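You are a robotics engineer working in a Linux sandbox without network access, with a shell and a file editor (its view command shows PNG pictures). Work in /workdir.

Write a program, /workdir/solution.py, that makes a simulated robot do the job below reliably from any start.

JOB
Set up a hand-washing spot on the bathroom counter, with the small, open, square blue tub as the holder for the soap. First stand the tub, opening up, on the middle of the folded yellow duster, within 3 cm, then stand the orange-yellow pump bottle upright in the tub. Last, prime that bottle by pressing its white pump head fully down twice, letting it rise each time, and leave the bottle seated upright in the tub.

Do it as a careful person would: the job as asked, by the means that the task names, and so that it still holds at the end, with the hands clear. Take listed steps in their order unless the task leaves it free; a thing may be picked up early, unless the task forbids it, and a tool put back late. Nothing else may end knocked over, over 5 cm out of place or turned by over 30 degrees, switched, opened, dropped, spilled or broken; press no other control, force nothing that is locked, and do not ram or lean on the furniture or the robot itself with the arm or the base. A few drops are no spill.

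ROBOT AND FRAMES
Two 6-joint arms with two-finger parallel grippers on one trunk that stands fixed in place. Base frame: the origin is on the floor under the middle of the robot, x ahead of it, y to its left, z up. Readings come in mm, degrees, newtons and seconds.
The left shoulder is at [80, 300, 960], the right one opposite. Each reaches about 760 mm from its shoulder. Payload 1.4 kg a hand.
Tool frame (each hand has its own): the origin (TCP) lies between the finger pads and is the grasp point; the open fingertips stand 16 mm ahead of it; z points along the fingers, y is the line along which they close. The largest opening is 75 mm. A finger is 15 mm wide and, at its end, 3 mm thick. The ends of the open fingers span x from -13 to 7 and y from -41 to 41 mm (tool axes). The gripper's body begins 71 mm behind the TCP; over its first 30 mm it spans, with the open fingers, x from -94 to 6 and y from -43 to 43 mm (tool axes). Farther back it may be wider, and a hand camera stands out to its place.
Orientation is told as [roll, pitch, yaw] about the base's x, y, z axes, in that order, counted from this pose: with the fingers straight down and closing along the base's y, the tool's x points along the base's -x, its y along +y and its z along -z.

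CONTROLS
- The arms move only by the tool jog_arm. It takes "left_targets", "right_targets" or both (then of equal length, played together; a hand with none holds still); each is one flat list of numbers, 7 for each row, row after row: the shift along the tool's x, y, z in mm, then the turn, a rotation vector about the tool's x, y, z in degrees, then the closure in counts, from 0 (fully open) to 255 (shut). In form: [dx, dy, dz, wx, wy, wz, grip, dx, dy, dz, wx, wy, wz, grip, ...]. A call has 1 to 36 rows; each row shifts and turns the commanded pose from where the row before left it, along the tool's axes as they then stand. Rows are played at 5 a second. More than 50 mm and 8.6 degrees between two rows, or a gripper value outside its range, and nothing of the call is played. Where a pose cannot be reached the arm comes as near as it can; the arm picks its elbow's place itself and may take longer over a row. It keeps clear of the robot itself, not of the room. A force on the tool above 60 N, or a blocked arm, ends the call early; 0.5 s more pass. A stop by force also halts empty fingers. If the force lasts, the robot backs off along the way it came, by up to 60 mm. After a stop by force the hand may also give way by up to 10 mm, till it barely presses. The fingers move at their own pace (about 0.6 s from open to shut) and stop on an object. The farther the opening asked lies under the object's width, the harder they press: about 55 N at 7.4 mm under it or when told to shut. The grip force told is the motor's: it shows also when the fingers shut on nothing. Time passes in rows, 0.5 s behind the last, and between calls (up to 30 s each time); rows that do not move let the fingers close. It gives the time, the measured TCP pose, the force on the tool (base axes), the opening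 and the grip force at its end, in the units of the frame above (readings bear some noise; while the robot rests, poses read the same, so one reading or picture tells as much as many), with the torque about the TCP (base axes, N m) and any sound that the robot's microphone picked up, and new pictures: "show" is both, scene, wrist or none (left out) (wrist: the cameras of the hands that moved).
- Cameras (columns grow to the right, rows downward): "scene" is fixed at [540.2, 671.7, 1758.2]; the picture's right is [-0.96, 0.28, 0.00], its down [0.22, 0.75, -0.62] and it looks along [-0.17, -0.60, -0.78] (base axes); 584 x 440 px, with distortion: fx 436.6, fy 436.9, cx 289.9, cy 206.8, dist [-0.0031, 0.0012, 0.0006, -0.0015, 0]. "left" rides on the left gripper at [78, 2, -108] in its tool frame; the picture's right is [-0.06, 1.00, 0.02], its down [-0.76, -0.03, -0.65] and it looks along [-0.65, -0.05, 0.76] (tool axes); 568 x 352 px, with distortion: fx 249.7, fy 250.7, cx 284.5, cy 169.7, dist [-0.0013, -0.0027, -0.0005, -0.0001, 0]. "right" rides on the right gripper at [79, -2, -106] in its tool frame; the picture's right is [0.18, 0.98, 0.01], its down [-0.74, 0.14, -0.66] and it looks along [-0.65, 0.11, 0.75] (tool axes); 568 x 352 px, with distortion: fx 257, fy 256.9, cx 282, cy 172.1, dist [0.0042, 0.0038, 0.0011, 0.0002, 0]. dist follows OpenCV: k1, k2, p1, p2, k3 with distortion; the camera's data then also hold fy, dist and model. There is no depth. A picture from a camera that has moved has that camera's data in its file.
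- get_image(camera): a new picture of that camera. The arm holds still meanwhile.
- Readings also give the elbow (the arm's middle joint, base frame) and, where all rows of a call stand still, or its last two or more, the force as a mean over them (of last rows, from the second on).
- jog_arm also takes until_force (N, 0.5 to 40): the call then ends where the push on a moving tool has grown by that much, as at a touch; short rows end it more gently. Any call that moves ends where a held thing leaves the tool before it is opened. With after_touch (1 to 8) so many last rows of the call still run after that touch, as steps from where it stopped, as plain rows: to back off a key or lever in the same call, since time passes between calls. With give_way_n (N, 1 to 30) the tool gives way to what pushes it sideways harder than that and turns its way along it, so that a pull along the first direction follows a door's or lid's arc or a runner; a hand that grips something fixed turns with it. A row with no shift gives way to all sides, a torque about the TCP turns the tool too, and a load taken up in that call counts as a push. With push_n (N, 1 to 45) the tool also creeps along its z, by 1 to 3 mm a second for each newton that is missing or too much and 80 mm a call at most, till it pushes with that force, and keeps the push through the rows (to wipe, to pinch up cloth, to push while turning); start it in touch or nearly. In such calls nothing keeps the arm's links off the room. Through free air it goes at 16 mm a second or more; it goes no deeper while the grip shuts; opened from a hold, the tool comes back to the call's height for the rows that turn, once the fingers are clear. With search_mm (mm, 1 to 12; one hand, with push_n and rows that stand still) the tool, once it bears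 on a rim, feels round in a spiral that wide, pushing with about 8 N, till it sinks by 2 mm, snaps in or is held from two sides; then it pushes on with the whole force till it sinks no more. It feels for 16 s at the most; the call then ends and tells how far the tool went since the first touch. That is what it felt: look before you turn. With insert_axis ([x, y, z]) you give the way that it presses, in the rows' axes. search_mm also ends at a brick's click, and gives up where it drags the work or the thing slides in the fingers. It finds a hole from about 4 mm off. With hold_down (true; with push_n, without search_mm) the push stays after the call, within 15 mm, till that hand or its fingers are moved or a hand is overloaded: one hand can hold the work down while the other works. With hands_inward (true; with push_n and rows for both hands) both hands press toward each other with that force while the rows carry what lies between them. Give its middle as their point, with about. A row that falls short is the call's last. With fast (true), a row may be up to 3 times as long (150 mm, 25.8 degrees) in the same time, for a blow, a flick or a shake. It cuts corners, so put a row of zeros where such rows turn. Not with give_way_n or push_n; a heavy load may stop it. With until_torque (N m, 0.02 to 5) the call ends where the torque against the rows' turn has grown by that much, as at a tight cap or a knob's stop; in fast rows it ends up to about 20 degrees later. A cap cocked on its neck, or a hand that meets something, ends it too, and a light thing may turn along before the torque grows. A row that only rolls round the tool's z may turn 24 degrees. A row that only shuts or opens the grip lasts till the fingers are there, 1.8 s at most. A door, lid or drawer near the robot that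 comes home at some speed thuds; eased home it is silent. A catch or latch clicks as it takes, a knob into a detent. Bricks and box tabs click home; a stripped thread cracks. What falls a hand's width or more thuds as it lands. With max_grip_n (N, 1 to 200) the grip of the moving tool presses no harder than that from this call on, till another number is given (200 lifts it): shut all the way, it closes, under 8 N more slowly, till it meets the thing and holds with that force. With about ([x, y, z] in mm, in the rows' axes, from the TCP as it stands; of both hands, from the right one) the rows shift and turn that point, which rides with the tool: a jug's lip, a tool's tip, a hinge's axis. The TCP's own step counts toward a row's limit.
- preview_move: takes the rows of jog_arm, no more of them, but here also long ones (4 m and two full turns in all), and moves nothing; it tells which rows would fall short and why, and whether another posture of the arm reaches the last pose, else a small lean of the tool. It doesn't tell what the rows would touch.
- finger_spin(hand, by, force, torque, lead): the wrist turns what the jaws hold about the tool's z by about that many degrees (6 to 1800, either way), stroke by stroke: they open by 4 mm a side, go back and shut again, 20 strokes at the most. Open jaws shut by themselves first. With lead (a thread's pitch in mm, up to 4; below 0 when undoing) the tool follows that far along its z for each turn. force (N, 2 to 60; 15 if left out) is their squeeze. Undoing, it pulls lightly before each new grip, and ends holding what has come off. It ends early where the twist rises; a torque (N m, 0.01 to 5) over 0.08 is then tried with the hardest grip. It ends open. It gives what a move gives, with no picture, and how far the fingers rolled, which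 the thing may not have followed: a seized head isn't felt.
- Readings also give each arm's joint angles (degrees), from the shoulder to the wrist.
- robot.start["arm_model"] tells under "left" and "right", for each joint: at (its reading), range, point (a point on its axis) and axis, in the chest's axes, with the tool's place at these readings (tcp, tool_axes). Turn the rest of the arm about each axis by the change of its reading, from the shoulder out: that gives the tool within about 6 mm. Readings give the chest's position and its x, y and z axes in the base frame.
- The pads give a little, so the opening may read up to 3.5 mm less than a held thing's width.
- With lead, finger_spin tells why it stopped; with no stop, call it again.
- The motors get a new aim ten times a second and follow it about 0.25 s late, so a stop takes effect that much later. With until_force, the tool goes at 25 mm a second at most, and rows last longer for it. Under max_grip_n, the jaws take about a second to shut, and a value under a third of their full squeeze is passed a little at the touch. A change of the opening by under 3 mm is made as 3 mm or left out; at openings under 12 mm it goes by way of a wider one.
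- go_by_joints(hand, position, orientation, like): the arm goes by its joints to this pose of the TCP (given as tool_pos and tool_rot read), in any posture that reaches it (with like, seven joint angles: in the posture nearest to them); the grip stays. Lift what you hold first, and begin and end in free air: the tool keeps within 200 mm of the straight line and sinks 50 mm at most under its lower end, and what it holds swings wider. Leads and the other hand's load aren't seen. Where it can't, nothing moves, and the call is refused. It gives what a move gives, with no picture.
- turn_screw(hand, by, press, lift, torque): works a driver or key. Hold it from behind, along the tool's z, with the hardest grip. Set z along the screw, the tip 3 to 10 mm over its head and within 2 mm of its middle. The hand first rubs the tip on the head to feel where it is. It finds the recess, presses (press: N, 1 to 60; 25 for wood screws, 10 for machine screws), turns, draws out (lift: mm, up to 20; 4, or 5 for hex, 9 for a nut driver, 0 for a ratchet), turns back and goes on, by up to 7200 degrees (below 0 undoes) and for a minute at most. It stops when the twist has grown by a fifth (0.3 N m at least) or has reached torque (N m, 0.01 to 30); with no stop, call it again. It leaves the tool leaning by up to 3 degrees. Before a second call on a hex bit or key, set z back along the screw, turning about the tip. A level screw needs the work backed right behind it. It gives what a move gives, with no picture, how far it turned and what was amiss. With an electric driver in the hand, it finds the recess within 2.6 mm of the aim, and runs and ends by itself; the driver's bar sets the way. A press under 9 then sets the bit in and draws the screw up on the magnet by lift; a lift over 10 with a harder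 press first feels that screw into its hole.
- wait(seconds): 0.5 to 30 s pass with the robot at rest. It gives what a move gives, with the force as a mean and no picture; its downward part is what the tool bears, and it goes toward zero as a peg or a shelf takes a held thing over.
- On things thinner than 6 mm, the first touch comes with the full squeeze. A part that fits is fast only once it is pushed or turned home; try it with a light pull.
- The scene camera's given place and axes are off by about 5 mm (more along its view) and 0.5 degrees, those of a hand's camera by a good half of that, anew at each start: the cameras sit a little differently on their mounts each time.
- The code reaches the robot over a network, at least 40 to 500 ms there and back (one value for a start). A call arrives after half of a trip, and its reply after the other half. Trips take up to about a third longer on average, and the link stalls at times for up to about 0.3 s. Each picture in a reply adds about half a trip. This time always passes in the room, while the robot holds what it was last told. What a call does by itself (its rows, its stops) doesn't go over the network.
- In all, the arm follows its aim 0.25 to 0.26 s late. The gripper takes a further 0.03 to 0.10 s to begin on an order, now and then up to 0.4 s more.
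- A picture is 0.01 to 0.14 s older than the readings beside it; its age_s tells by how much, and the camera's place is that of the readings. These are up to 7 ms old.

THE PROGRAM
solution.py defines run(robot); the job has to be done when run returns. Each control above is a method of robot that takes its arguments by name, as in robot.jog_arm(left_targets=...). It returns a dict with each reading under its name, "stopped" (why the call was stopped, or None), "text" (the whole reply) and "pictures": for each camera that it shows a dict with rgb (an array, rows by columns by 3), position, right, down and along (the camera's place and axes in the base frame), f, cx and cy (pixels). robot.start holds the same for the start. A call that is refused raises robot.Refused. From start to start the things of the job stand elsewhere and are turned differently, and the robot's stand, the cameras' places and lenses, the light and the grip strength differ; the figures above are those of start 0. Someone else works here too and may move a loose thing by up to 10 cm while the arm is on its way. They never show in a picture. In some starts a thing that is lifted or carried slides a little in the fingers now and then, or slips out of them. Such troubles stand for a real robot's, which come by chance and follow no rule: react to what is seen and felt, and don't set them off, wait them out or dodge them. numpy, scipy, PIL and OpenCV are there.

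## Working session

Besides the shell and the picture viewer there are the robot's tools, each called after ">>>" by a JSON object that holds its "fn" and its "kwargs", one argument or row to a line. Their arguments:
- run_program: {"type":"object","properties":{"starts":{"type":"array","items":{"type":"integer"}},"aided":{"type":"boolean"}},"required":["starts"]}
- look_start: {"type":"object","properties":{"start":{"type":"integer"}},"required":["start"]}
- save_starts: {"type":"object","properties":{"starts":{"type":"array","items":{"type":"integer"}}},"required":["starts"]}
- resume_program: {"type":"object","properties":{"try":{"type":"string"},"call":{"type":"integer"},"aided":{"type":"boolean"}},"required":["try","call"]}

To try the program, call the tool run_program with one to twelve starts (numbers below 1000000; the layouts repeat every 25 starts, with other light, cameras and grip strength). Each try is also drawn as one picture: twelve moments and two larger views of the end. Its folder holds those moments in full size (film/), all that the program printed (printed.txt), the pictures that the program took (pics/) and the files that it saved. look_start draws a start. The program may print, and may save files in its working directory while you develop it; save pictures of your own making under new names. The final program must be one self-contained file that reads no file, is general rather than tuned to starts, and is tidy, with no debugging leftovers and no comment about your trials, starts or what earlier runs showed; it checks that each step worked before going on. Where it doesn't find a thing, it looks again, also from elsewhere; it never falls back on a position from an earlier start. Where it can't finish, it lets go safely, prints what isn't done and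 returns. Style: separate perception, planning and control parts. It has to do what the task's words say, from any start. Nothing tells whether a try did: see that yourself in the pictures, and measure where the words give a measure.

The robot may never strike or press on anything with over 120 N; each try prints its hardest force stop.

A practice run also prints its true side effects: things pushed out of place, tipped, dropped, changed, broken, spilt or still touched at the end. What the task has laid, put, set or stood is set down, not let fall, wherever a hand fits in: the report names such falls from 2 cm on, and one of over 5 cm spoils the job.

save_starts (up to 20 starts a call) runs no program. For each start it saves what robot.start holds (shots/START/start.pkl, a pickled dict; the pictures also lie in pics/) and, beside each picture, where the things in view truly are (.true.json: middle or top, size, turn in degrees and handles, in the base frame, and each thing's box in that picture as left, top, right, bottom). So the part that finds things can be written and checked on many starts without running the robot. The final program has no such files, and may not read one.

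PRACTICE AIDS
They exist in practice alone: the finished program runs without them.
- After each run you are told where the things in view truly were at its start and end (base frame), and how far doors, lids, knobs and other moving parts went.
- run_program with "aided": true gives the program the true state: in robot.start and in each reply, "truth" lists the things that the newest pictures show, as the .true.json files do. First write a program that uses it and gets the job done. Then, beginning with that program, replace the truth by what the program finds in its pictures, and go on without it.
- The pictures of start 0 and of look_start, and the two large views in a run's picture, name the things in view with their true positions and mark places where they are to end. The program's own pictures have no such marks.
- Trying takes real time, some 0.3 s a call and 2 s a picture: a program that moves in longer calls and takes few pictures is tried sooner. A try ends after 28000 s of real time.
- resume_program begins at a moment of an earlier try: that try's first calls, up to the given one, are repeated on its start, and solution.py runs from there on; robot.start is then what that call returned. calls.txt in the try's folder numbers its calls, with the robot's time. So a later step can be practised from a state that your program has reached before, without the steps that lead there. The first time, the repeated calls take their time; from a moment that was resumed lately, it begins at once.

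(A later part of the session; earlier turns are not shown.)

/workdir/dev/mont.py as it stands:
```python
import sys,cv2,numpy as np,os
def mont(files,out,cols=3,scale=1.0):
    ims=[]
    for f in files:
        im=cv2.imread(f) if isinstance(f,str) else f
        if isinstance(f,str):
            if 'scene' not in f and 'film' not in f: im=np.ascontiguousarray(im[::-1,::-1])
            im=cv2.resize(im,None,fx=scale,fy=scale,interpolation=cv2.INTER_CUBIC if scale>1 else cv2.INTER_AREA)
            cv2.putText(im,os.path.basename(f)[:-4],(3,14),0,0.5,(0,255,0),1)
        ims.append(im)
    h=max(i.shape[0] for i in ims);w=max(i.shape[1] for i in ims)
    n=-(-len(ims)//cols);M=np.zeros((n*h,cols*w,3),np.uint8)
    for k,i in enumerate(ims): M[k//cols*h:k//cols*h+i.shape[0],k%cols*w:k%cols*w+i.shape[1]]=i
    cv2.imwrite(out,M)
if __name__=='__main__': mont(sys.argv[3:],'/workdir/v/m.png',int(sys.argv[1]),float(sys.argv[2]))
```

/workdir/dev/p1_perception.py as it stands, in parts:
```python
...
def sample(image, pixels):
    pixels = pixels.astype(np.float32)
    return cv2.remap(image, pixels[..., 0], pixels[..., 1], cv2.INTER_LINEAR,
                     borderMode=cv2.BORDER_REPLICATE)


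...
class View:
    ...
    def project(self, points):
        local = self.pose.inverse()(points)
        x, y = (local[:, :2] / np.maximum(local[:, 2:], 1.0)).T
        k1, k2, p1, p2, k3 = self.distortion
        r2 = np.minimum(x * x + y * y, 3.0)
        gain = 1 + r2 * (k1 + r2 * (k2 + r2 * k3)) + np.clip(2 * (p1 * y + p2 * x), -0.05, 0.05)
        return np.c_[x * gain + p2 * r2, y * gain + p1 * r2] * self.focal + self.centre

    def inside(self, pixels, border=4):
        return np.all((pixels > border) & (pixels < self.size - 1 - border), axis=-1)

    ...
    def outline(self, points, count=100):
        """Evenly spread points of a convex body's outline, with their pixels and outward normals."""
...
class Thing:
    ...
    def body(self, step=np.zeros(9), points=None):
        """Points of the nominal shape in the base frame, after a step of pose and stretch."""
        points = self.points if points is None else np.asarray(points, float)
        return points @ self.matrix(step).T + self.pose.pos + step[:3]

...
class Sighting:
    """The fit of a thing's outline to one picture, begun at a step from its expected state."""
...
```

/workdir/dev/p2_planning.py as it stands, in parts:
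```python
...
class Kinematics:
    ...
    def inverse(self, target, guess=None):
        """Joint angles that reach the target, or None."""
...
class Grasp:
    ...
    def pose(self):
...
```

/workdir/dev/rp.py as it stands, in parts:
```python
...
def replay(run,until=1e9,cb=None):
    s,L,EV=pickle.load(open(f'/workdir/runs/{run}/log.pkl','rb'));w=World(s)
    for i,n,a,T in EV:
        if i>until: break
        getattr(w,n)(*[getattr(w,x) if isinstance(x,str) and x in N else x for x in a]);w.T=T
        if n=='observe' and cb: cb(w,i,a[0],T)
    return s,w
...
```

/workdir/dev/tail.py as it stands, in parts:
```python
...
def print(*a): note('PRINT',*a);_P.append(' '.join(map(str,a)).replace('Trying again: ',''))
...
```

```bash
cd /workdir/dev && cat p2_planning.py
```

```text
# ======================================================================================
# Planning
# ======================================================================================

WIDE_OPEN, WALL_OPENING = 75.0, 34.0
WALL_GRIP_HEIGHT, BOTTLE_GRIP_HEIGHT = 37.0, 86.0
WEIGHTS = {"tub": 0.5, "bottle": 3.0}
# The heel of each hand: the straight front edge of a finger's base plate, between the open
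# fingers. It is wide and close to the soft wrist, which suits it for pressing the pump.
HEEL = {"left": np.array([4.0, 9.0, -61.5]), "right": np.array([4.0, -9.0, -61.5])}
HARDEST_PRESS = 44


class Kinematics:
    """One arm's joint model, as told at the start."""

    JOINTS = [0, 1, 3, 4, 5, 6]
    LEAST_ELBOW_BEND = 33.0
    MOST_WIND_UP = 32.0  # an arm whose tool is turned farther from its command counts as blocked
    STIFFNESS = np.array([80, 80, 80, 10, 10, 10]) * 1000 * np.radians(1) ** 2  # N mm per square degree

    def __init__(self, start, side):
        model = start["arm_model"][side]
        chest = Pose(start["chest position"], np.array(start["chest axes"]).T)
        self.home = np.array(model["at"])[self.JOINTS]
        self.low, self.high = (np.array(model["range"])[self.JOINTS] + [4, -4]).T
        self.low[2] = self.LEAST_ELBOW_BEND
        self.points = chest(np.array(model["point"])[self.JOINTS])
        axes = np.array(model["axis"])[self.JOINTS] @ chest.rot.T
        self.axes = axes / np.linalg.norm(axes, axis=1, keepdims=True)
        self.tool = chest @ Pose(model["tcp"], Rotation.from_matrix(np.array(model["tool_axes"]).T).as_matrix())

    def forward(self, joints):
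        """The tool's pose, and how it steps per degree of each joint."""
        link, points, axes = Pose(), [], []
        for point, axis, angle in zip(self.points, self.axes, joints - self.home):
            points.append(link(point))
            axes.append(link.rot @ axis)
            rotation = turn(axis * angle)
            link = link @ Pose(point - rotation @ point, rotation)
        tool = link @ self.tool
        return tool, np.c_[np.radians(np.cross(axes, tool.pos - np.array(points))), axes].T

    def inverse(self, target, guess=None):
        """Joint angles that reach the target, or None."""
        joints = self.home if guess is None else guess
        scale = np.array([1, 1, 1, 4, 4, 4.0])
        for _ in range(16):
            tool, jacobian = self.forward(joints)
            miss, jacobian = scale * tool.step_to(target), scale[:, None] * jacobian
            if length(miss) < 0.5:
                return joints
            change = np.linalg.solve(jacobian.T @ jacobian + 0.02 * np.eye(6), jacobian.T @ miss)
            joints = np.clip(joints + change * min(1, 25 / np.abs(change).max()), self.low, self.high)
        return None

    def wound_up(self, joints, force, point):
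        """The joint command with which the arm, held at these angles, pushes with force at a tool point."""
        tool, jacobian = self.forward(joints)
        return joints + force @ (carry_over(tool.pos, tool(point)) @ jacobian)[:3] / self.STIFFNESS

    def hardest_press(self, joints, point):
        """The greatest downward force that the arm can keep up at a tool point."""
        for force in range(HARDEST_PRESS, 0, -1):
            command = self.wound_up(joints, -force * UP, point)
            if (np.all((command > self.low) & (command < self.high))
                    and abs((command - joints)[1:4].sum()) < self.MOST_WIND_UP):
                return force
        return 0

    def azimuth(self, point):
        return bearing(point - self.points[0])


def hand_spheres(opening):
    """The hand as spheres (x, y, z, radius) in the tool frame: fingers, body, wrist and camera."""
    finger = [(3, 1, 13, 3), (-4, 1, 12, 3), (2, 2, 2, 4), (-7, 2, 0, 4), (1, 4, -12, 5), (-11, 4, -16, 5),
              (0, 7, -28, 7), (-20, 6, -34, 6), (-2, 10, -46, 9), (-30, 8, -50, 8),
              (-3, 11, -64, 10), (-30, 11, -66, 10), (-55, 10, -66, 10), (-80, 10, -70, 10)]
    spheres = [(x, sign * (opening / 2 + y), z, r) for x, y, z, r in finger for sign in (-1, 1)]
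    spheres += [(x, y, -86, 15) for x in (-9, -32, -56, -79) for y in (-32, 0, 32)]
    spheres += [(-44, 0, z, 36) for z in (-120, -150, -180)] + [(-60, 0, -215, 50)]
    spheres += [(x, 0, -130, 8) for x in (10, 35, 60)] + [(90, 0, -119, 19)]
    return np.array(spheres, float)


def box_distance(points, half, height):
    beyond = np.abs(points - height / 2 * UP) - [half, half, height / 2]
    return np.linalg.norm(np.maximum(beyond, 0), axis=1) + np.minimum(beyond.max(1), 0)


def cylinder_distance(points, radius, bottom, top):
    beyond = np.c_[np.hypot(points[:, 0], points[:, 1]) - radius,
                   np.maximum(bottom - points[:, 2], points[:, 2] - top)]
    return np.linalg.norm(np.maximum(beyond, 0), axis=1) + np.minimum(beyond.max(1), 0)


def thing_distance(thing, points):
    """Distance of points from a thing; the pump's nozzle counts as pointing every way."""
    local = thing.nominal(np.zeros(9), points)
    if thing.name == "duster":
        return box_distance(local, DUSTER_HALF, DUSTER_HEIGHT)
    if thing.name == "tub":
        hollow = box_distance(local - TUB_FLOOR * UP, TUB_HALF - TUB_WALL, 500)
        return np.maximum(box_distance(local, TUB_HALF, TUB_HEIGHT), -hollow)
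    return np.minimum.reduce([cylinder_distance(local, BOTTLE_RADIUS, 0, BOTTLE_SHOULDER - 4),
                              cylinder_distance(local, 12, 0, PUMP_TOP),
                              cylinder_distance(local, 35, PUMP_TOP - 12, PUMP_TOP)])


def between(start, end, shift=20.0, angle=6.0):
    """Evenly spaced poses on the straight way from start (left out) to end."""
    step = start.step_to(end)
    count = max(1, int(np.ceil(max(length(step[:3]) / shift, length(step[3:]) / angle))))
    return [start.stepped(step * (i + 1) / count) for i in range(count)]


class Grasp:
    """A way to take a thing: the tub by the middle of a wall, the bottle round its body.
    The hand's poses follow the thing's newest estimate."""

    def __init__(self, thing, side, azimuth, tilt, wall=0):
        self.thing, self.side, self.azimuth, self.tilt, self.wall = thing, side, azimuth, tilt, wall
        self.opening = WALL_OPENING if wall else WIDE_OPEN

    def pose(self):
        thing = self.thing
        if not self.wall:
            return Pose(thing.pose(BOTTLE_GRIP_HEIGHT * UP), attitude(self.azimuth, self.tilt))
        yaw = bearing(thing.pose.rot[:, 0])
        azimuth = self.azimuth + wrap(yaw - self.azimuth, 90)
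        spot = (TUB_HALF - TUB_WALL / 2) * heading(azimuth - yaw + 90 * self.wall) + WALL_GRIP_HEIGHT * UP
        return Pose(thing.body(points=spot), attitude(azimuth, self.tilt))

    def approach(self, pose):
        """A look-out pose, a pose just clear of the thing, and pose itself."""
        back = -heading(bearing(pose.rot[:, 1]) - 90)
        offsets = ((70, 75), (12, 48)) if self.wall else ((115, 25), (62, 8))
        return [pose.shifted(away * back + up * UP) for away, up in offsets] + [pose]


class Planner:
    """Chooses grasps, places and routes that the arms reach and that keep clear of things."""

    def __init__(self, start, world):
        self.world = world
        self.arms = {side: Kinematics(start, side) for side in SIDES}

    def joints(self, side, pose, guess=None):
        return self.arms[side].inverse(pose @ self.world.error[side].inverse(), guess)

    def reaches(self, side, poses):
        joints = None
        for pose in poses:
            joints = self.joints(side, pose, joints)
            if joints is None:
                return False
        return True

    def distance(self, points, ignore=()):
        """Distance of points from the things and the clutter."""
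        world = self.world
        gaps = [thing_distance(thing, points) for thing in world.things if thing.found and thing not in ignore]
        return np.minimum.reduce(gaps + [world.clutter.distance(points, world.counter)])

    def clearance(self, side, poses, opening, ignore=()):
        """Least gap that the hand and its load keep at each of these poses."""
        world, spheres = self.world, hand_spheres(opening)
        for thing in world.things:
            if thing.holder == side:
                outer = thing.points[:: max(1, len(thing.points) // 70)]
                load = thing.in_hand(np.r_[outer, outer * [1, 1, 0.5]])
                spheres, ignore = np.r_[spheres, np.c_[load, np.full(len(load), 3)]], (*ignore, thing)
        points = np.concatenate([pose(spheres[:, :3]) for pose in poses])
        other_hand = world.tool(other(side))([-30, 0, -90])
        shoulder = self.arms[side].points[1]
        gaps = np.minimum.reduce([self.distance(points, ignore), points[:, 2] - world.counter + 6,
                                  np.linalg.norm(points - other_hand, axis=1) - 125,
                                  (points - shoulder)[:, [0, 2]].max(1) - 60])
        return (gaps.reshape(len(poses), -1) - spheres[:, 3]).min(1)

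    def park_pose(self, side):
        """Drawn back to the side, out of the scene camera's way, looking over the counter."""
        sign = 1 if side == "left" else -1
        shoulder = self.arms[side].points[1]
        return Pose(shoulder + [165, sign * 100, 75], attitude(-sign * 22, 35))

    def route(self, side, goal, opening, anyway=False):
        """Via poses, ending with goal, of a short and low way that keeps clear of everything;
        with anyway, as clear as can be."""
        start = self.world.tool(side)
        loaded = any(thing.holder == side for thing in self.world.things)
        middle = start.stepped(start.step_to(goal) / 2)
        options = [(0, [goal])]
        for back, up in itertools.product((0, 30, 60, 90, 120, 160), (0, 30, 70, 120, 180)):
            shift, price = np.array([-back, 0, up]), back + (2 if loaded else 0.8) * up
            first, second, third = (pose.shifted(shift) for pose in (start, middle, goal))
            options += [(price + 1, [second, goal]), (1.3 * price + 2, [first, goal]),
                        (1.3 * price + 2, [third, goal]), (1.5 * price + 3, [first, third, goal])]
        at_ends = self.clearance(side, [start, goal], opening)
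        best, least = None, np.inf
        for price, vias in sorted(options, key=lambda option: option[0]):
            if price >= least:
                break
            poses = [pose for a, b in zip([start] + vias, vias) for pose in between(a, b)]
            places = np.array([pose.pos for pose in poses])
            wanted = np.minimum.reduce([gap - 2 + 0.2 * np.linalg.norm(places - end.pos, axis=1)
                                        for gap, end in zip(at_ends, (start, goal))])
            gaps = self.clearance(side, poses, opening)
            price += 40 * max(0, (np.minimum(wanted, 24) - gaps).max())
            clear = anyway or (gaps > np.minimum(wanted - 6, 3)).all()
            if price < least and clear and self.reaches(side, poses):
                best, least = vias, price
        if best is None:
            raise Trouble(f"no clear way for the {side} hand")
        return best

    def grasps(self, thing, side):
        """Feasible grasps of the thing where it stands, as (price, grasp), cheapest first."""
        radial = self.arms[side].azimuth(thing.pose.pos)
        if thing is self.world.tub:
            along = wrap(bearing(thing.pose.rot[:, 0]) - radial, 90)
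            swings = [swing for swing in (along - 90, along, along + 90) if abs(swing) < 65]
            options = [Grasp(thing, side, radial + swing, tilt, wall)
                       for swing in swings for tilt in (25, 35, 43, 50) for wall in (-1, 1)]
        else:
            options = [Grasp(thing, side, radial + swing, 69) for swing in range(-60, 61, 10)]
        priced = []
        for grasp in options:
            poses = grasp.approach(grasp.pose())
            gap = self.clearance(side, poses, grasp.opening, ignore=(thing,)).min()
            if gap > 2 and self.reaches(side, poses + [poses[-1].shifted(self.reserve(thing, radial))]):
                price = 0.3 * abs(grasp.azimuth - radial) + 0.5 * grasp.tilt + 4 * max(0, 25 - gap)
                priced.append((price, grasp))
        return sorted(priced, key=lambda option: option[0])

    def reserve(self, thing, azimuth):
        """A shift up and outward that the arm must still manage at a grasp or a release."""
        return 12 * heading(azimuth) + (40 if thing is self.world.tub else 80) * UP

    def release_pose(self, in_hand, spot, azimuth):
        """Tool pose, facing azimuth, that stands a thing held like this upright on the spot."""
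        hand = in_hand.inverse()
        return Pose(spot, turn([0, 0, azimuth + 90 - bearing(hand.rot[:, 1])])) @ hand

    def release(self, grasp, spot):
        """The cheapest azimuth at which the hand can leave the thing on the spot, as (price, azimuth)."""
        thing, side = grasp.thing, grasp.side
        in_hand = thing.in_hand if thing.holder else grasp.pose().inverse() @ thing.pose
        radial = self.arms[side].azimuth(spot)
        options = []
        for swing in range(-50, 51, 10):
            poses = grasp.approach(self.release_pose(in_hand, spot, radial + swing))
            gap = self.clearance(side, poses, grasp.opening, ignore=(thing,)).min()
            if gap > 2:
                options.append((0.3 * abs(swing) + 4 * max(0, 20 - gap), radial + swing, poses))
        for price, azimuth, poses in sorted(options, key=lambda option: option[0]):
            if self.reaches(side, [poses[-1].shifted(self.reserve(thing, radial))] + poses):
                return price, azimuth
        return np.inf, None

    def direct_transfer(self, thing, spot, grasps):
        best = (np.inf, None, None)
        for price, grasp in grasps:
            if price < best[0]:
                more, azimuth = self.release(grasp, spot)
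                best = min(best, (price + more, grasp, azimuth), key=lambda option: option[0])
        return best

    def transfer(self, thing, spot):
        """The next leg of bringing the thing to the spot, as (grasp, relay, azimuth). The relay is
        None for the spot itself, else a free place from which the other hand can take over."""
        grasps = {side: self.grasps(thing, side) for side in SIDES}
        least, grasp, azimuth = self.direct_transfer(thing, spot, grasps["left"] + grasps["right"])
        best = (grasp, None, azimuth)
        taker = min(SIDES, key=lambda side: length(spot - self.arms[side].points[0]))
        workable = 0
        for price, place in self.relay_places(thing, spot, taker):
            if price + 40 >= least or workable == 4:
                break
            first, grasp, azimuth = self.direct_transfer(thing, place, grasps[other(taker)])
            if grasp is None:
                continue
            stood, in_hand = thing.pose, grasp.pose().inverse() @ thing.pose
            thing.pose = self.release_pose(in_hand, place, azimuth) @ in_hand
            second = self.direct_transfer(thing, spot, self.grasps(thing, taker))[0]
            thing.pose = stood
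            workable += second < np.inf
            if price + first + second < least:
                least, best = price + first + second, (grasp, place, azimuth)
        if best[0] is None:
            raise Trouble(f"no hand can bring the {thing.name} there")
        return best

    def relay_places(self, thing, spot, taker):
        """Free places as (price, place): on the duster, or on the counter, which is sure to
        extend between the thing and the spot and behind that line."""
        world = self.world
        way = level(spot - thing.pose.pos)
        places = [(0.05 * along + 0.3 * abs(behind), (thing,),
                   level(thing.pose.pos) + way * along / length(way) + [behind, 0, world.counter])
                  for along in np.arange(20, length(way), 20) for behind in (-15, 0, 20, 40, 70)]
        if thing is world.tub:
            places += [(25, (thing, world.duster), world.duster.pose([x, y, DUSTER_HEIGHT]))
                       for x, y in itertools.product((-45, 0, 45), repeat=2)]
        rim = np.hypot(thing.points[:, 0], thing.points[:, 1]).max()
        shoulder = self.arms[taker].points[0]
        farthest = min(670, length(level(thing.pose.pos - shoulder)) - 15)
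        priced = []
        for price, ignore, place in places:
            gap = self.distance(place + np.outer((5, 30, 55), UP), ignore).min() - rim
            reach = length(level(place - shoulder))
            if gap > 0 and reach < farthest:
                priced.append((30 + price + 2 * max(0, 35 - gap) + 0.5 * max(0, reach - 580), place))
        return sorted(priced, key=lambda option: option[0])[:30]

    def refuge(self, grasp, origin):
        """A free place near origin, and an azimuth, to set down what a hand holds."""
        thing = grasp.thing
        rim = np.hypot(thing.points[:, 0], thing.points[:, 1]).max()
        shifts = sorted(itertools.product((0, 30, 60), range(-120, 121, 30), (0,)), key=length)
        for place in level(origin) + self.world.counter * UP + shifts:
            if self.distance(place + np.outer((5, 30, 55), UP), (thing,)).min() > rim - 5:
                azimuth = self.release(grasp, place)[1]
                if azimuth is not None:
                    return place, azimuth
        raise Trouble(f"there is no room to set the {thing.name} down")

    def press_pose(self, side, tilt):
        """Tool pose with the heel of the hand on the middle of the pump head."""
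        head = self.world.bottle.body(points=PUMP_TOP * UP)
        rotation = attitude(self.arms[side].azimuth(head), tilt)
        return Pose(head - rotation @ HEEL[side], rotation)

    def press_approach(self, side, tilt):
        """A look-out pose, and a pose just over the pump head."""
        pose = self.press_pose(side, tilt)
        back = -heading(self.arms[side].azimuth(pose.pos))
        return [pose.shifted(100 * back + 45 * UP), pose.shifted(15 * UP)]

    def presser(self):
        """The side and tilt with which a hand can press the pump hardest."""
        options = []
        for tilt, side in itertools.product(range(30, 66, 3), SIDES):
            joints = self.joints(side, self.press_pose(side, tilt))
            poses = self.press_approach(side, tilt)
            if joints is not None and self.reaches(side, poses + [poses[-1].shifted(15 * UP)]):
                options.append((self.arms[side].hardest_press(joints, HEEL[side]), side, tilt))
        if not options:
            raise Trouble("no hand reaches the pump")
        return max(options)[1:]
```

```bash
cd /workdir/dev && cat p3_control.py && cat tail.py
```

```text
# ======================================================================================
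# Control
# ======================================================================================

class Arm:
    """Moves one hand to true poses. The joints are soft, so the commanded pose (aim) is kept
    apart from the pose that is read."""

    MOST_ROWS = 36

    def __init__(self, robot, side, world, planner):
        self.robot, self.side, self.world, self.planner = robot, side, world, planner
        self.model = planner.arms[side]
        self.reply = robot.start
        self.aim = tool_reading(robot.start, side)
        self.opening = WIDE_OPEN
        self.load = 0.0

    @property
    def pose(self):
        return self.world.tool(self.side)

    @property
    def told(self):
        return self.world.told[self.side]

    def reading(self, name):
        return np.array(self.reply[f"{self.side}_{name}"])

    def play(self, aims, **options):
        """Command these poses, one per row."""
        closure = round(255 * (1 - self.opening / WIDE_OPEN))
        for first in range(0, len(aims), self.MOST_ROWS):
            rows, last = [], self.aim
            for aim in aims[first:first + self.MOST_ROWS]:
                rows += [*Pose().step_to(last.inverse() @ aim).tolist(), closure]
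                last = aim
            try:
                self.reply = self.robot.jog_arm(**{self.side + "_targets": rows}, **options)
            except self.robot.Refused as refusal:
                raise Trouble(f"a move was refused: {refusal}") from refusal
            self.aim = last
            self.world.follow(self.reply)
            if self.reply["stopped"] or "out of reach" in self.reply["text"]:
                self.aim = self.told
                raise Trouble(f"the {self.side} hand stopped: {self.reply['stopped'] or 'out of reach'}")

    def pushing(self, told, force, point=(0, 0, 0)):
        """The aim at which the arm, standing at the pose told, exerts force at a tool point."""
        joints = self.model.inverse(told) if force.any() else None
        return told if joints is None else self.model.forward(self.model.wound_up(joints, force, point))[0]

    def aim_for(self, pose):
        return self.pushing(pose @ self.world.error[self.side].inverse(), self.load * UP)

    def move(self, vias, speed=130.0):
        """Go straight from via to via, easing in and out; speed is in mm/s."""
        corners = [self.aim] + [self.aim_for(pose) for pose in vias]
        fine = [pose for a, b in zip(corners, corners[1:]) for pose in between(a, b, speed / 20, 1.5)]
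        aims, at = [], -1
        while at < len(fine) - 1:
            at += min(4, len(aims) + 1, (len(fine) - at) // 2)
            aims.append(fine[at])
        self.play(aims)

    def travel(self, goal, speed=130.0, anyway=False):
        opening = max(self.opening, self.world.opening[self.side])
        self.move(self.planner.route(self.side, goal, opening, anyway), speed)

    def nudge(self, step, speed=40.0):
        self.play(between(self.aim, self.aim.stepped(step), speed / 5))

    def settle(self, goal, tolerance=2.0):
        """Work off the lag that friction and load leave; the height may be off by twice the tolerance."""
        for _ in range(5):
            miss = self.pose.step_to(goal)
            if length(miss[:3] * [1, 1, 0.5]) < tolerance and length(miss[3:]) < tolerance:
                return
            if length(self.aim.pos + miss[:3] - self.aim_for(goal).pos) > 40:
                raise Trouble(f"the {self.side} hand is held back")
            self.nudge(miss)

    def grip(self, opening, **options):
        self.opening = opening
        self.play([self.aim] * 2, **options)
        return float(self.reading("width"))

    def relax(self):
        """Aim at where the hand is, so that it neither bears nor pushes anything."""
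        self.load = 0.0
        self.play(between(self.aim, self.told.shifted(-2 * UP), 8, 3))

    def lower_onto(self, goal, patience=5):
        """Sink toward goal in small steps until something bears the hand or its load;
        tells how far above the goal that is."""
        self.nudge(self.pose.step_to(goal.shifted(9 * UP)))
        stalls = 0
        for _ in range(12):
            before = self.pose.pos[2]
            drift = np.clip(level(goal.pos - self.pose.pos), -2, 2) * (stalls == 0)
            self.nudge(np.r_[drift - 4 * UP, 0, 0, 0])
            stalls = stalls + 1 if before - self.pose.pos[2] < 1.8 else 0
            if stalls >= (2 if self.pose.pos[2] < goal.pos[2] + 7 else patience):
                break
        return self.pose.pos[2] - goal.pos[2]


class Job:
    """The steps of the job. Each round looks at the counter and does the first step not yet done."""

    ROUNDS = 10

    def __init__(self, robot):
        self.robot = robot
        self.world = World(robot.start)
        self.planner = Planner(robot.start, self.world)
        self.arms = {side: Arm(robot, side, self.world, self.planner) for side in SIDES}
        self.grasp = self.origin = None
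        self.strokes = 0

    # ---- looking

    def look(self, *sides):
        """Update the world from the scene camera and these hands' cameras."""
        pictures = {}
        for camera in ("scene", *sides):
            pictures.update(self.robot.get_image(camera=camera)["pictures"])
        self.world.observe(pictures)

    def park(self, side):
        arm, goal = self.arms[side], self.planner.park_pose(side)
        if length(arm.pose.pos - goal.pos) > 30:
            arm.opening = WIDE_OPEN
            arm.travel(goal, 170, anyway=True)

    def survey(self):
        """Draw both hands clear and find all the things."""
        for side in SIDES:
            self.park(side)
        self.look(*SIDES)
        self.world.map_clutter()
        for thing in self.world.things:
            if not thing.seen_by:
                raise Trouble(f"the {thing.name} is not to be seen")

    def duster_middle(self):
        return self.world.duster.pose(DUSTER_HEIGHT * UP)

    def tub_middle(self):
        return self.world.tub.pose(TUB_FLOOR * UP)

    def tub_in_place(self, tolerance=22):
        tub = self.world.tub
        return tub.pose.lean() < 10 and length(level(tub.pose.pos - self.duster_middle())) < tolerance

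    def bottle_in_tub(self):
        bottle = self.world.bottle
        return bottle.pose.lean() < 10 and length(bottle.pose.pos - self.tub_middle()) < 35

    # ---- carrying

    def check_hold(self, grasp):
        low, high = (0.8, 9) if grasp.wall else (40, 68)
        if not low < self.world.opening[grasp.side] < high:
            raise Trouble(f"the {grasp.thing.name} is not in the hand")

    def pick(self, grasp):
        thing, arm = grasp.thing, self.arms[grasp.side]
        self.grasp = grasp
        for stage, leeway in enumerate((25, 12, 8)):
            self.origin = thing.pose.pos
            goal = grasp.approach(grasp.pose())[stage]
            if stage == 0:
                arm.opening = WIDE_OPEN
                arm.travel(goal, 170)
            else:
                if arm.opening != grasp.opening:
                    arm.grip(grasp.opening)
                arm.move([goal], 80)
                arm.settle(goal, 3)
            self.look(arm.side)
            if not thing.seen_by or length(level(thing.pose.pos - self.origin)) > leeway:
                raise Trouble(f"the {thing.name} is not where it was")
        arm.settle(grasp.pose())
        arm.grip(0)
        self.check_hold(grasp)
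        self.world.hold(thing, arm.side)
        arm.load = WEIGHTS[thing.name]
        arm.move([arm.pose, arm.pose.shifted(35 * UP)], 80)
        self.look(arm.side)
        self.check_hold(grasp)

    def put(self, grasp, spot, azimuth, headroom):
        """Stand the held thing on the place that spot() tells."""
        thing, arm = grasp.thing, self.arms[grasp.side]

        def goal():
            return self.planner.release_pose(thing.in_hand, spot(), azimuth)

        for _ in range(5):
            if length(level(thing.pose.pos - spot())) > 25:
                arm.travel(goal().shifted((headroom + 8) * UP))
            else:
                arm.settle(goal().shifted(headroom * UP))
            self.look(*SIDES)
            self.check_hold(grasp)
            if length(level(thing.pose.pos - spot())) < 4 and thing.pose.lean() < 3:
                break
        if length(level(thing.pose.pos - spot())) > 10:
            raise Trouble(f"the {thing.name} does not come over its place")
        if arm.lower_onto(goal()) > 16:
            raise Trouble(f"the {thing.name} is caught above its place")
        arm.relax()
        self.world.rest(thing, spot()[2] - self.world.counter, 3)
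        arm.grip(grasp.opening)
        arm.move(grasp.approach(arm.pose)[1::-1], 80)
        self.grasp = None
        self.look(arm.side)

    def put_at(self, grasp, place, azimuth):
        height = place[2] - self.world.counter
        self.put(grasp, lambda: level(place) + (self.world.counter + height) * UP, azimuth, 20)

    def bring(self, thing, spot, headroom):
        """Carry the thing to the spot, or to where the other hand can take it on."""
        grasp, relay, azimuth = self.planner.transfer(thing, spot())
        self.strokes = 0
        self.pick(grasp)
        if relay is None:
            self.put(grasp, spot, azimuth, headroom)
        else:
            self.put_at(grasp, relay, azimuth)

    def recover(self):
        """After a failed carry, set down what is still held, open the hand and draw it back."""
        grasp = self.grasp
        if grasp is None:
            return
        thing, arm = grasp.thing, self.arms[grasp.side]
        if thing.holder:
            arm.grip(0)
            try:
                self.check_hold(grasp)
            except Trouble:
                arm.load = 0.0
                self.world.rest(thing, 0, 40)
        if thing.holder:
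            arm.move([arm.pose.shifted(15 * UP)], 60)
            self.look(*SIDES)
            self.put_at(grasp, *self.planner.refuge(grasp, self.origin))
            return
        if arm.opening == 0:
            arm.grip(grasp.opening)
        self.grasp = None
        if self.planner.clearance(arm.side, [arm.pose], arm.opening).min() < 25:
            arm.move(grasp.approach(arm.pose)[1::-1], 80)

    # ---- priming

    def heel_on_bottle(self, side):
        """Where the heel of the hand is in the bottle's frame, as the hand's camera sees it."""
        world = self.world
        world.strain(side)
        world.observe(self.robot.get_image(camera=side)["pictures"], world.bottle)
        if not world.bottle.seen_by:
            return None
        return world.bottle.nominal(np.zeros(9), world.tool(side)(HEEL[side]))

    def touch_pump(self, side, tilt):
        """Rest the heel of the hand on the middle of the risen pump head; tells its height."""
        arm = self.arms[side]
        for attempt in range(4):
            for _ in range(2):
                arm.settle(self.planner.press_approach(side, tilt)[1])
                self.look(*SIDES)
            arm.lower_onto(self.planner.press_pose(side, tilt), 3)
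            seen = self.heel_on_bottle(side)
            note('  touch', seen)
            if seen is not None and length(seen[:2]) < 4.5 + attempt and abs(seen[2] - PUMP_TOP) < 6:
                return seen[2]
            arm.move([arm.pose.shifted(18 * UP)], 60)
        raise Trouble("the pump head is not felt where it is seen")

    def stroke(self, side, tilt):
        """Press the pump ever harder until it gives no further, then let it rise."""
        arm, heel = self.arms[side], HEEL[side]
        heights = [self.touch_pump(side, tilt)]
        touch = arm.told
        hardest = arm.model.hardest_press(arm.model.inverse(touch), heel)
        for force in [*range(6, hardest - 2, 4), hardest]:
            sunk = arm.told(heel)[2] - touch(heel)[2]
            arm.play(between(arm.aim, arm.pushing(touch.shifted(sunk * UP), -force * UP, heel), 8, 3))
            seen = self.heel_on_bottle(side)
            note('  F', force, '/', hardest, 'told', arm.told(heel) - touch(heel), 'seen', seen, 'f', arm.reading('wrist_force'), 'now', _T.get('hand wash pump bottle pump', {}).get('now'), 'L', _T.get('hand wash pump bottle', {}).get('tilt'))
            if seen is not None:
                heights.append(seen[2])
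                if heights[0] - heights[-1] > 8 and heights[-2] - heights[-1] < 0.6:
                    break
        arm.play(between(arm.aim, touch, 12, 3))
        arm.nudge(np.r_[20 * UP, 0, 0, 0])
        self.world.strain(side)
        self.heel_on_bottle(side)
        self.strokes += 1

    def prime(self):
        side, tilt = self.planner.presser()
        arm, bottle = self.arms[side], self.world.bottle
        stood = bottle.pose.pos
        arm.opening = WIDE_OPEN
        arm.travel(self.planner.press_approach(side, tilt)[0])
        self.look(*SIDES)
        if not bottle.seen_by or length(bottle.pose.pos - stood) > 15:
            raise Trouble("the bottle is not where it was")
        arm.move([self.planner.press_approach(side, tilt)[1]], 60)
        while self.strokes < 2:
            self.stroke(side, tilt)
        arm.move([self.planner.press_approach(side, tilt)[0]], 60)

    # ---- the whole job

    def next_step(self):
        """Do the first step that is not done; tells whether there was one."""
        world = self.world
        if not self.tub_in_place():
            self.bring(world.tub, self.duster_middle, 20)
        elif not self.bottle_in_tub():
            self.bring(world.bottle, self.tub_middle, 66)
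        elif self.strokes < 2:
            self.prime()
        else:
            return False
        return True

    def do(self):
        self.world.observe({"scene": self.robot.start["pictures"]["scene"]})
        for side, arm in self.arms.items():
            arm.move([arm.pose.shifted(100 * UP), self.planner.park_pose(side)])
        for _ in range(self.ROUNDS):
            try:
                self.recover()
                self.survey()
                if not self.next_step():
                    print("Done.")
                    return
            except Trouble as trouble:
                print(f"Trying again: {trouble}"[:150])


def run(robot):
    Job(robot).do()


# ---- development hooks
import pickle, time, traceback
np.set_printoptions(precision=1, suppress=True, linewidth=250)
_N={'tub':'detergent cup','bottle':'hand wash pump bottle','duster':'folded duster'}
_LOG=[];_T={};_OUT=[]
def note(*a): _OUT.append(f'[{len(_LOG)}] '+' '.join(str(x) for x in a))
class _Rec:
    def __init__(s,r): s.r=r;s.start=r.start;s.Refused=r.Refused
    def __getattr__(s,n):
        def f(**k):
            r=getattr(s.r,n)(**k);_LOG.append((n,k,r));_T.update({x['name']:x for x in r.get('truth') or []})
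            for key in r:
                if 'sound' in key or 'hear' in key or 'reach' in key: note('!!',key,r[key])
            if r.get('stopped'): note('!! stopped',r['stopped'])
            return r
        return f
def _hook(cls,name,after=None,before=None):
    if not hasattr(cls,name): return
    o=getattr(cls,name)
    def f(s,*a,**k):
        if before: before(s,*a,**k)
        try: r=o(s,*a,**k)
        except Trouble as e:
            if not hasattr(e,'n'): e.n=1;note('TROUBLE in',name,e)
            raise
        if after: after(s,r,*a,**k)
        return r
    setattr(cls,name,f)
def _obs(w,r,p,wanted=None):
    if wanted: return
    o=f'  see z{w.counter:.0f}'
    for t in w.things:
        c=t.pose(t.points[:,2].max()/2*UP if t.name!='bottle' else 68*UP);o+=f" | {t.name[0]} {''.join(sorted(c[0] for c in t.seen_by)):3} {c.round().astype(int)} l{t.pose.lean():.1f}"
        if _N[t.name] in _T: x=_T[_N[t.name]];o+=f" e{(c-x['centre']).round().astype(int)} L{x.get('tilt','')}"
    note(o)
def _arm(n): return lambda a,r,*x,**k: note(' ',n,a.side[0],a.pose.pos,'lag',a.world.told[a.side].pos-a.aim.pos,'f',a.reading('wrist_force'),'w',a.reading('width'),'' if r is None else np.round(r,1),'t',a.reply['time_s'])
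_EV=[];_D=[0]
def _ev(name):
    o=getattr(World,name)
    def f(s,*a,**k):
        if _D[0]==0 and name!='__init__': _EV.append((len(_LOG),name,[x.name if isinstance(x,Thing) else x for x in a],dict(_T)))
        _D[0]+=1
        try: return o(s,*a,**k)
        finally: _D[0]-=1
    setattr(World,name,f)
for _n in('__init__','observe','follow','hold','rest','loosen','strain','map_clutter','lose'):
    if hasattr(World,_n): _ev(_n)
_hook(World,'observe',_obs)
_hook(Planner,'presser',lambda p,r:note('presser',r))
_hook(World,'loosen',lambda w,r,n,sp:note('  loosen',n) if _LOG and sp[0] in(60,10,10.5) else 0)
for _n in('move','settle','grip','lower_onto'): _hook(Arm,_n,_arm(_n))
_hook(Planner,'route',lambda p,r,*a,**k:note('  route',[x.pos.round().tolist() for x in r]) if len(r)>1 else 0)
_hook(Planner,'transfer',lambda p,r,*a:note('transfer',r[0].thing.name,r[0].side,round(r[0].azimuth),r[0].tilt,r[0].wall,r[1],round(r[2])))
for _n in('pick','put','park','prime','stroke','recover','search'): _hook(Job,_n,before=(lambda n:lambda *a,**k:note(n))(_n))
_P=[];_print=print
def print(*a): note('PRINT',*a);_P.append(' '.join(map(str,a)).replace('Trying again: ',''))
_run=run
def run(robot):
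    t=time.process_time()
    try: _run(_Rec(robot))
    except Exception: note(traceback.format_exc());print('CRASH',traceback.format_exc()[-300:])
    finally:
        _print(' / '.join(f'{k[:300]} x{len(list(g))}' for k,g in itertools.groupby(_P)))
        note('cpu',time.process_time()-t)
        open('notes.txt','w').write('\n'.join(_OUT)+'\n');pickle.dump((robot.start,_LOG,_EV),open('log.pkl','wb'))
```

```bash
cd /workdir/dev && sed -n 255,275p p1_perception.py && cat rp.py && cat t10.py && ls /workdir /workdir/runs 2>/dev/null | head -60
```

```text
                return
            miss = ((edges - pixels) * normals).sum(1)[good]
            slopes = np.einsum("kij,ij->ik", thing.pixel_slopes(view, self.step, spots[good]), normals[good])
            blur = max(0.8, reach / 4)
            weights = 0.25 / blur ** 2 / (1 + (miss / blur) ** 2)
            self.information = slopes.T * weights @ slopes
            self.pull = self.information @ self.step + slopes.T * weights @ miss
            self.step = np.linalg.solve(self.information + prior, self.pull)
        in_sight = good | (plain & (sample(hidden, pixels[:, None] + beside).max(1) < 0.4))
        self.edges = edges[good]
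        self.matches = int((np.abs(miss) < 1.5).sum())
        area = view.cover(thing.body(self.step)) * (hidden < 0.4)
        filled = (area * (view.colour[thing.name] > 0.3)).sum() / (area.sum() + 1)
        self.share = min(self.matches / in_sight.sum(), 1.6 * filled)
        self.likeness = thing.likeness(view, self.step)

    def merit(self):
        return np.sqrt(self.matches) * self.share * (0.1 + self.likeness)

    def convincing(self):
        return self.matches >= 22 and self.share >= 0.5
import pickle,sys,time
exec(''.join(open('/workdir/dev/'+f).read() for f in('p0_head.py','p1_perception.py','p2_planning.py')))
from mont import mont
np.set_printoptions(precision=1,suppress=True,linewidth=220)
N={'tub':'detergent cup','bottle':'hand wash pump bottle','duster':'folded duster'}
def centre(t): return t.pose(t.points[:,2].max()/2*UP if t.name!='bottle' else 68*UP)
def replay(run,until=1e9,cb=None):
    s,L,EV=pickle.load(open(f'/workdir/runs/{run}/log.pkl','rb'));w=World(s)
    for i,n,a,T in EV:
        if i>until: break
        getattr(w,n)(*[getattr(w,x) if isinstance(x,str) and x in N else x for x in a]);w.T=T
        if n=='observe' and cb: cb(w,i,a[0],T)
    return s,w
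def line(w,T):
    o=f'z{w.counter:.0f}'
    for t in w.things:
        o+=f" | {t.name[0]} {''.join(sorted(c[0] for c in t.seen_by)):3} l{t.pose.lean():.0f} "+(f"e{(centre(t)-T[N[t.name]]['centre']).round().astype(int)}" if N[t.name] in T else str(centre(t).round()))
    return o
def draw(w,cam,tag='',col=None):
    v=w.views[cam];im=np.ascontiguousarray(v.rgb[...,::-1]).astype('uint8')
    if col: im=np.uint8(255*np.dstack([v.colour['tub'],v.colour['duster'],v.colour['bottle']]));im[v.gripper>0.4]=90
    for t,c in zip(w.things,((0,160,0),(0,0,255),(255,0,255))):
        for p in v.outline(t.body())[1]: cv2.circle(im,tuple(np.int32(p.round())),1 if cam in t.seen_by else 0,c,-1)
    if cam!='scene': im=np.ascontiguousarray(im[::-1,::-1])
    cv2.putText(im,f'{tag} {cam}',(3,14),0,0.5,(0,255,0),1);return im
if __name__=='__main__':
    ims=[]
    for spec in sys.argv[1:]:
        run,cs=spec.split(':');want={}
        for c in cs.split(','):
            k=int(''.join(x for x in c if x.isdigit()));want[k]=''.join(x for x in c if not x.isdigit())
        def cb(w,i,p,T):
            if i in want:
                print(run,i,line(w,T))
                for cam in p:
                    if cam[0] in want[i]: ims.append(draw(w,cam,f'{run} {i}'))
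                    if cam[0].upper() in want[i]: ims.append(draw(w,cam,f'{run} {i}',1))
        replay(run,max(want),cb)
    if ims: mont(ims,'/workdir/v/m.png',min(3,len(ims)))
from rp import *
def cb(w,i,p,T):
    if int(sys.argv[2])<=i<=int(sys.argv[3]):
        o=line(w,T)
        if 'scene' not in p: side=list(p)[0];o+=f" heel {w.bottle.nominal(np.zeros(9),w.tool(side)(HEEL[side]))} now {T['hand wash pump bottle pump']['now']}"
        print(i,o)
replay(sys.argv[1],int(sys.argv[3]),cb=cb)
/workdir:
dev
pics
runs
shots
solution.py
start0
v

/workdir/runs:
002_start0
003_start0
003_start1
003_start14
003_start4
003_start7
003_start9
004_start0
005_start0
005_start4
006_start4
007_start4
008_start4
009_start4
010_start1
010_start2
010_start3
010_start5
011_start0
011_start1
011_start2
011_start5
011_start6
011_start7
```

```bash
cd /workdir/dev && python rp.py 011_start7:99lL,104lr 2>&1 | tail -5
```

```text
011_start7 99 z873 | d lrs l0 e[-3  1 -4] | t lr  l1 e[-6  5 -1] | b rs  l0 e[-2  0 -3]
011_start7 104 z873 | d rs  l0 e[-3  1 -4] | t r   l1 e[-9  5 -1] | b l   l1 e[-37   5  -3]
```

View /workdir/v/m.png

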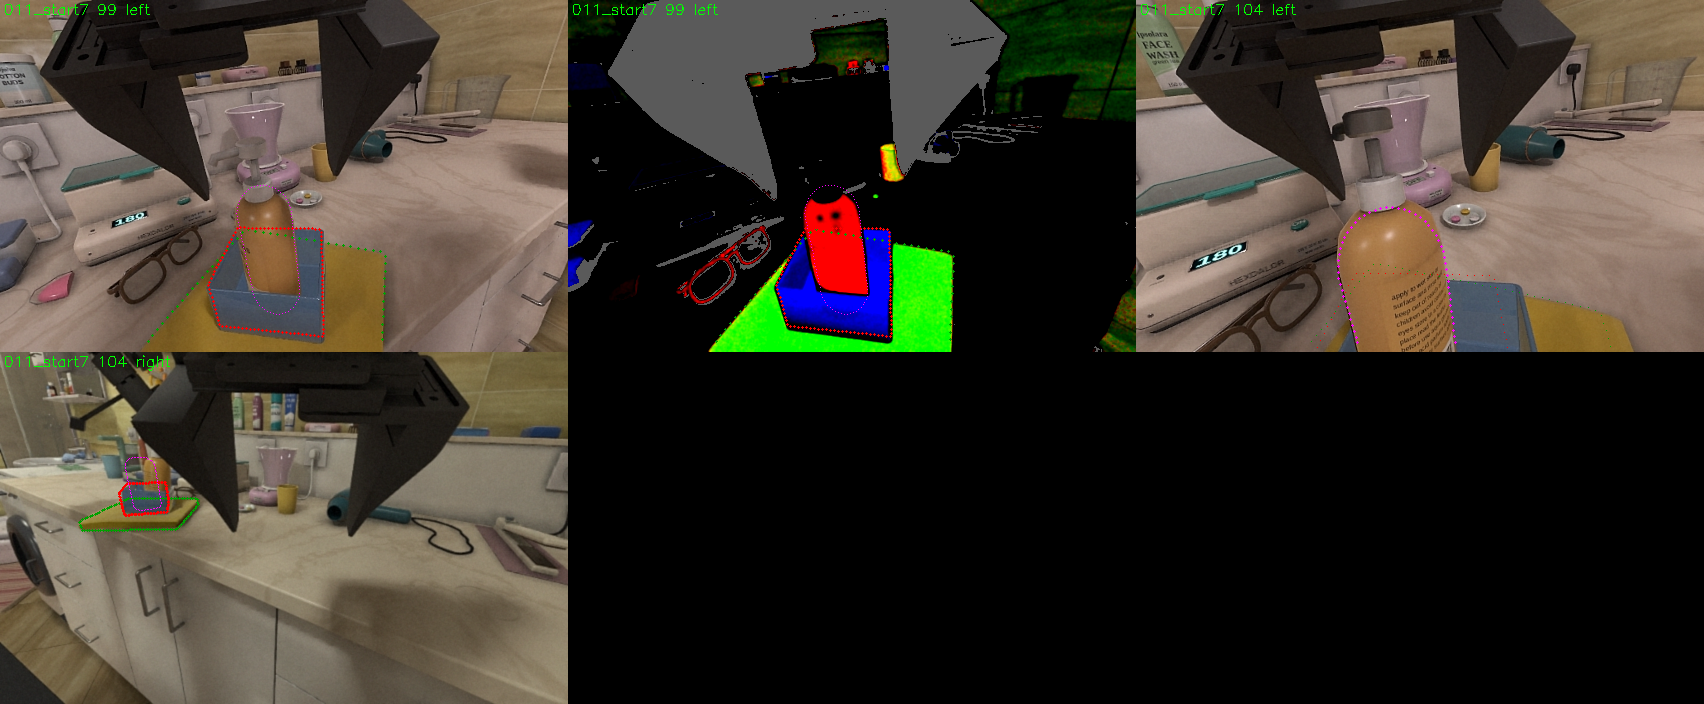

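```bash
cd /workdir/dev && sed -n 195,240p p1_perception.py
```

```text
        shape = (1 + size) * np.array([[1 + along, across, 0], [across, 1 - along, 0], [0, 0, 1]])
        return turn(step[3:6]) @ self.pose.rot @ shape

    def body(self, step=np.zeros(9), points=None):
        """Points of the nominal shape in the base frame, after a step of pose and stretch."""
        points = self.points if points is None else np.asarray(points, float)
        return points @ self.matrix(step).T + self.pose.pos + step[:3]

    def plain(self, step, spots):
        """Which of these spots on the body are sure to show the thing's colour."""
        return np.ones(len(spots), bool)

    def likeness(self, view, step):
        """From 0 to 1: how well the picture agrees in more than outline and colour."""
        return 1.0

    def nominal(self, step, spots):
        return np.linalg.solve(self.matrix(step), (spots - self.pose.pos - step[:3]).T).T

    def pixel_slopes(self, view, step, spots):
        """How the pixels of these spots on the body move with each entry of the step."""
        local = self.nominal(step, spots)
        moved = np.concatenate([self.body(step + 0.01 * axis, local) for axis in np.eye(9)])
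        return (view.project(moved).reshape(9, -1, 2) - view.project(spots)) / 0.01


class Bottle(Thing):
    """The body has a white label low down and a white collar and pump on top."""

    def plain(self, step, spots):
        height = self.nominal(step, spots)[:, 2]
        return (height > 36) & (height < 114)

    def likeness(self, view, step):
        def along_axis(image, heights, unseen_value):
            pixels = view.project(self.body(step, np.outer(heights, UP)))[None]
            unseen = (sample(view.gripper, pixels) > 0.4) | ~view.inside(pixels)
            return np.where(unseen, unseen_value, sample(image, pixels)).mean()

        top = along_axis(view.white, (128, 131, 135, 161, 165, 168), 0.5)
        orange = along_axis(ramp(view.hue, 6, 20), range(60, 105, 3), 0.8)
        foot = along_axis(np.maximum.reduce([view.white, view.colour["bottle"], view.colour["tub"]]),
                          range(0, 40, 4), 0.8)
        return float((0.3 + 0.7 * top) * orange * (0.3 + 0.7 * foot))
```

```bash
cd /workdir/dev && cat > dbg.py <<'EOF'
# python dbg.py run call cam thing : print the fits
import rp,sys
from rp import *
run,call,cam,thing=sys.argv[1],int(sys.argv[2]),sys.argv[3],sys.argv[4]
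s,L,EV=pickle.load(open(f'/workdir/runs/{run}/log.pkl','rb'))
s,w=replay(run,call-1)
oi=Sighting.__init__;ims=[]
def init(self,view,th,hidden,prior,step,reaches):
    oi(self,view,th,hidden,prior,step,reaches)
    if th.name==thing and view is w.views.get(cam):
        print(reaches,'from',step[:6],'to',self.step,'m',self.matches,'sh',round(self.share,2),'lk',round(self.likeness,2))
        im=np.ascontiguousarray(view.rgb[...,::-1]).astype('uint8');im[hidden>0.4]//=2
        for p in view.outline(th.body(self.step))[1]: cv2.circle(im,tuple(np.int32(p.round())),0,(255,0,255),-1)
        for p in getattr(self,'edges',[]): cv2.circle(im,tuple(np.int32(p.round())),0,(0,255,0),-1)
        ims.append(im[::-1,::-1] if cam!='scene' else im)
Sighting.__init__=init
for i,n,a,T in EV:
    if i==call: getattr(w,n)(*[getattr(w,x) if isinstance(x,str) and x in N else x for x in a])
if ims: mont([cv2.resize(np.ascontiguousarray(i),None,fx=1.5,fy=1.5) for i in ims[:2]],'/workdir/v/m.png',2)
EOF
python dbg.py 011_start7 99 left bottle; python dbg.py 011_start7 111 left bottle
```

```text
(30, 20, 12, 8, 5, 3, 3) from [0. 0. 0. 0. 0. 0.] to [-1.   1.6 -1.  -0.6 -0.4  0.1  0.  -0.   0.4] m 21 sh 0.55 lk 0.75
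(5, 3, 3) from [0. 0. 0. 0. 0. 0.] to [-1.2  0.7 -0.7 -0.8 -0.2  0.1  0.1 -0.   0.4] m 20 sh 0.5 lk 0.76
(30, 20, 12, 8, 5, 3, 3) from [ -9.9   6.4 -11.9   0.5   0.9   0.1] to [-12.9   7.    1.   -0.2   0.8   0.4   0.1   0.    0.1] m 35 sh 0.97 lk 0.71
(30, 20, 12, 8, 5, 3, 3) from [13.3  8.4 11.8  0.3 -1.   0.5] to [-12.9   7.    1.   -0.1   0.8   0.4   0.1   0.    0.1] m 35 sh 0.97 lk 0.71
(30, 20, 12, 8, 5, 3, 3) from [0. 0. 0. 0. 0. 0.] to [-0.1  4.3  3.1 -0.2  0.2 -0.1  0.3 -0.2  0.3] m 21 sh 0.58 lk 0.77
(5, 3, 3) from [0. 0. 0. 0. 0. 0.] to [0. 0. 0. 0. 0. 0. 0. 0. 0.] m 0 sh 0.0 lk 0.0
(30, 20, 12, 8, 5, 3, 3) from [ 2.8 -1.4  0.  -0.  -0.   0. ] to [ 0.7  3.9  1.5 -0.2  0.5 -0.1  0.1 -4.4  4.4] m 31 sh 0.89 lk 0.84
(30, 20, 12, 8, 5, 3, 3) from [ 34.7 -32.1   0.1  -0.   -0.    0. ] to [ 74.2 -51.2  -0.   -0.1   0.   -0.   -0.   -0.4  -1.5] m 0 sh 0.0 lk 0.0
(30, 20, 12, 8, 5, 3, 3) from [  80.2 -142.2    0.5    0.    -0.    -0. ] to [  52.9 -105.    -0.    -0.     0.    -0.    -0.    -2.3   -1.8] m 0 sh 0.0 lk 0.0
```

```bash
cd /workdir && python - <<'EOF'
import json,glob
for s in (0,1,7):
    for f in glob.glob(f'shots/{s}/pics/*scene.true.json'):
        d=json.load(open(f))
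        for x in (d if isinstance(d,list) else d.get('things',d)):
            if 'pump' in x['name']: print(s,x)
EOF
grep -n "grip" runs/011_start*/notes.txt | awk '{print $1,$2,$3,$4,$(NF-4),$(NF-3),$(NF-2)}' | awk '$NF>40 && $NF<70'
```

```text
0 {'name': 'hand wash pump bottle', 'centre': [537.0, 19.0, 946.0], 'size': [60.0, 50.0, 136.0], 'yaw': -59.0, 'tilt': 0, 'foot_top_z': [878.0, 1014.0], 'box': [202, 185, 231, 232]}
0 {'name': 'hand wash pump bottle pump', 'centre': [532.0, 16.0, 1042.0], 'handles': [[537.0, 19.0, 1048.0]], 'moves': 'slides', 'axis': [0.0, 0.0, -1.0], 'now': -0.0, 'shut_open': [0.0, 12.0], 'box': [204, 172, 222, 190]}
1 {'name': 'hand wash pump bottle', 'centre': [617.0, 157.0, 940.0], 'size': [60.0, 50.0, 136.0], 'yaw': 111.0, 'tilt': 0, 'foot_top_z': [872.0, 1008.0], 'box': [381, 190, 411, 240]}
1 {'name': 'hand wash pump bottle pump', 'centre': [622.0, 159.0, 1036.0], 'handles': [[617.0, 157.0, 1042.0]], 'moves': 'slides', 'axis': [0.0, 0.0, -1.0], 'now': -0.0, 'shut_open': [0.0, 12.0], 'box': [398, 180, 422, 196]}
7 {'name': 'hand wash pump bottle', 'centre': [539.0, -107.0, 946.0], 'size': [60.0, 50.0, 136.0], 'yaw': 146.0, 'tilt': 0, 'foot_top_z': [878.0, 1014.0], 'box': [298, 314, 338, 389]}
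7 {'name': 'hand wash pump bottle pump', 'centre': [542.0, -103.0, 1042.0], 'handles': [[539.0, -107.0, 1048.0]], 'moves': 'slides', 'axis': [0.0, 0.0, -1.0], 'now': -0.0, 'shut_open': [0.0, 12.0], 'box': [312, 298, 345, 322]}
runs/011_start0/notes.txt:79:[96] grip l [526.3 w 53.2 53.2
runs/011_start1/notes.txt:82:[103] grip l [623.5 w 57.6 57.6
runs/011_start2/notes.txt:81:[95] grip l [565.8 w 58.2 58.2
runs/011_start2/notes.txt:110:[120] grip l [550.2 w 59.2 59.2
runs/011_start5/notes.txt:87:[106] grip l [502.3 w 58.9 58.9
runs/011_start6/notes.txt:55:[62] grip r [584.4 w 56.9 56.9
runs/011_start7/notes.txt:70:[67] grip r [ w 57.2 57.2
```

```bash
cd /workdir/dev && cat > t11.py <<'EOF'
from rp import *
# crops of the pump in all hand/scene views
ims=[]
for run in sys.argv[1:]:
    row=[]
    def cb(w,i,p,T):
        for cam in p:
            v=w.views[cam];top=w.bottle.body(points=[[0,0,160]]);d=v.pose.inverse()(top)[0,2];px=v.project(top)[0]
            if cam in w.bottle.seen_by and cam!='scene' and d<260 and v.inside(px,10) and sample(v.gripper,px[None,None])[0,0]<2:
                r=50*v.focal[0]/d;k=80/r
                im=cv2.warpAffine(v.rgb[...,::-1].astype('uint8'),np.array([[-k,0,80+k*px[0]],[0,-k,80+k*px[1]]]),(160,160),flags=cv2.INTER_CUBIC)
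                cv2.putText(im,f'{run[9:]}:{i}{cam[0]}',(2,12),0,0.4,(0,255,0),1);row.append(im)
    replay(run,cb=cb)
    row=row[:10];ims+=row+[np.zeros((160,160,3),'uint8')]*(10-len(row))
mont(ims,'/workdir/v/m.png',10)
EOF
python t11.py 011_start0 011_start1 011_start2 011_start5 011_start6 011_start7
```

```text
(no output)
```

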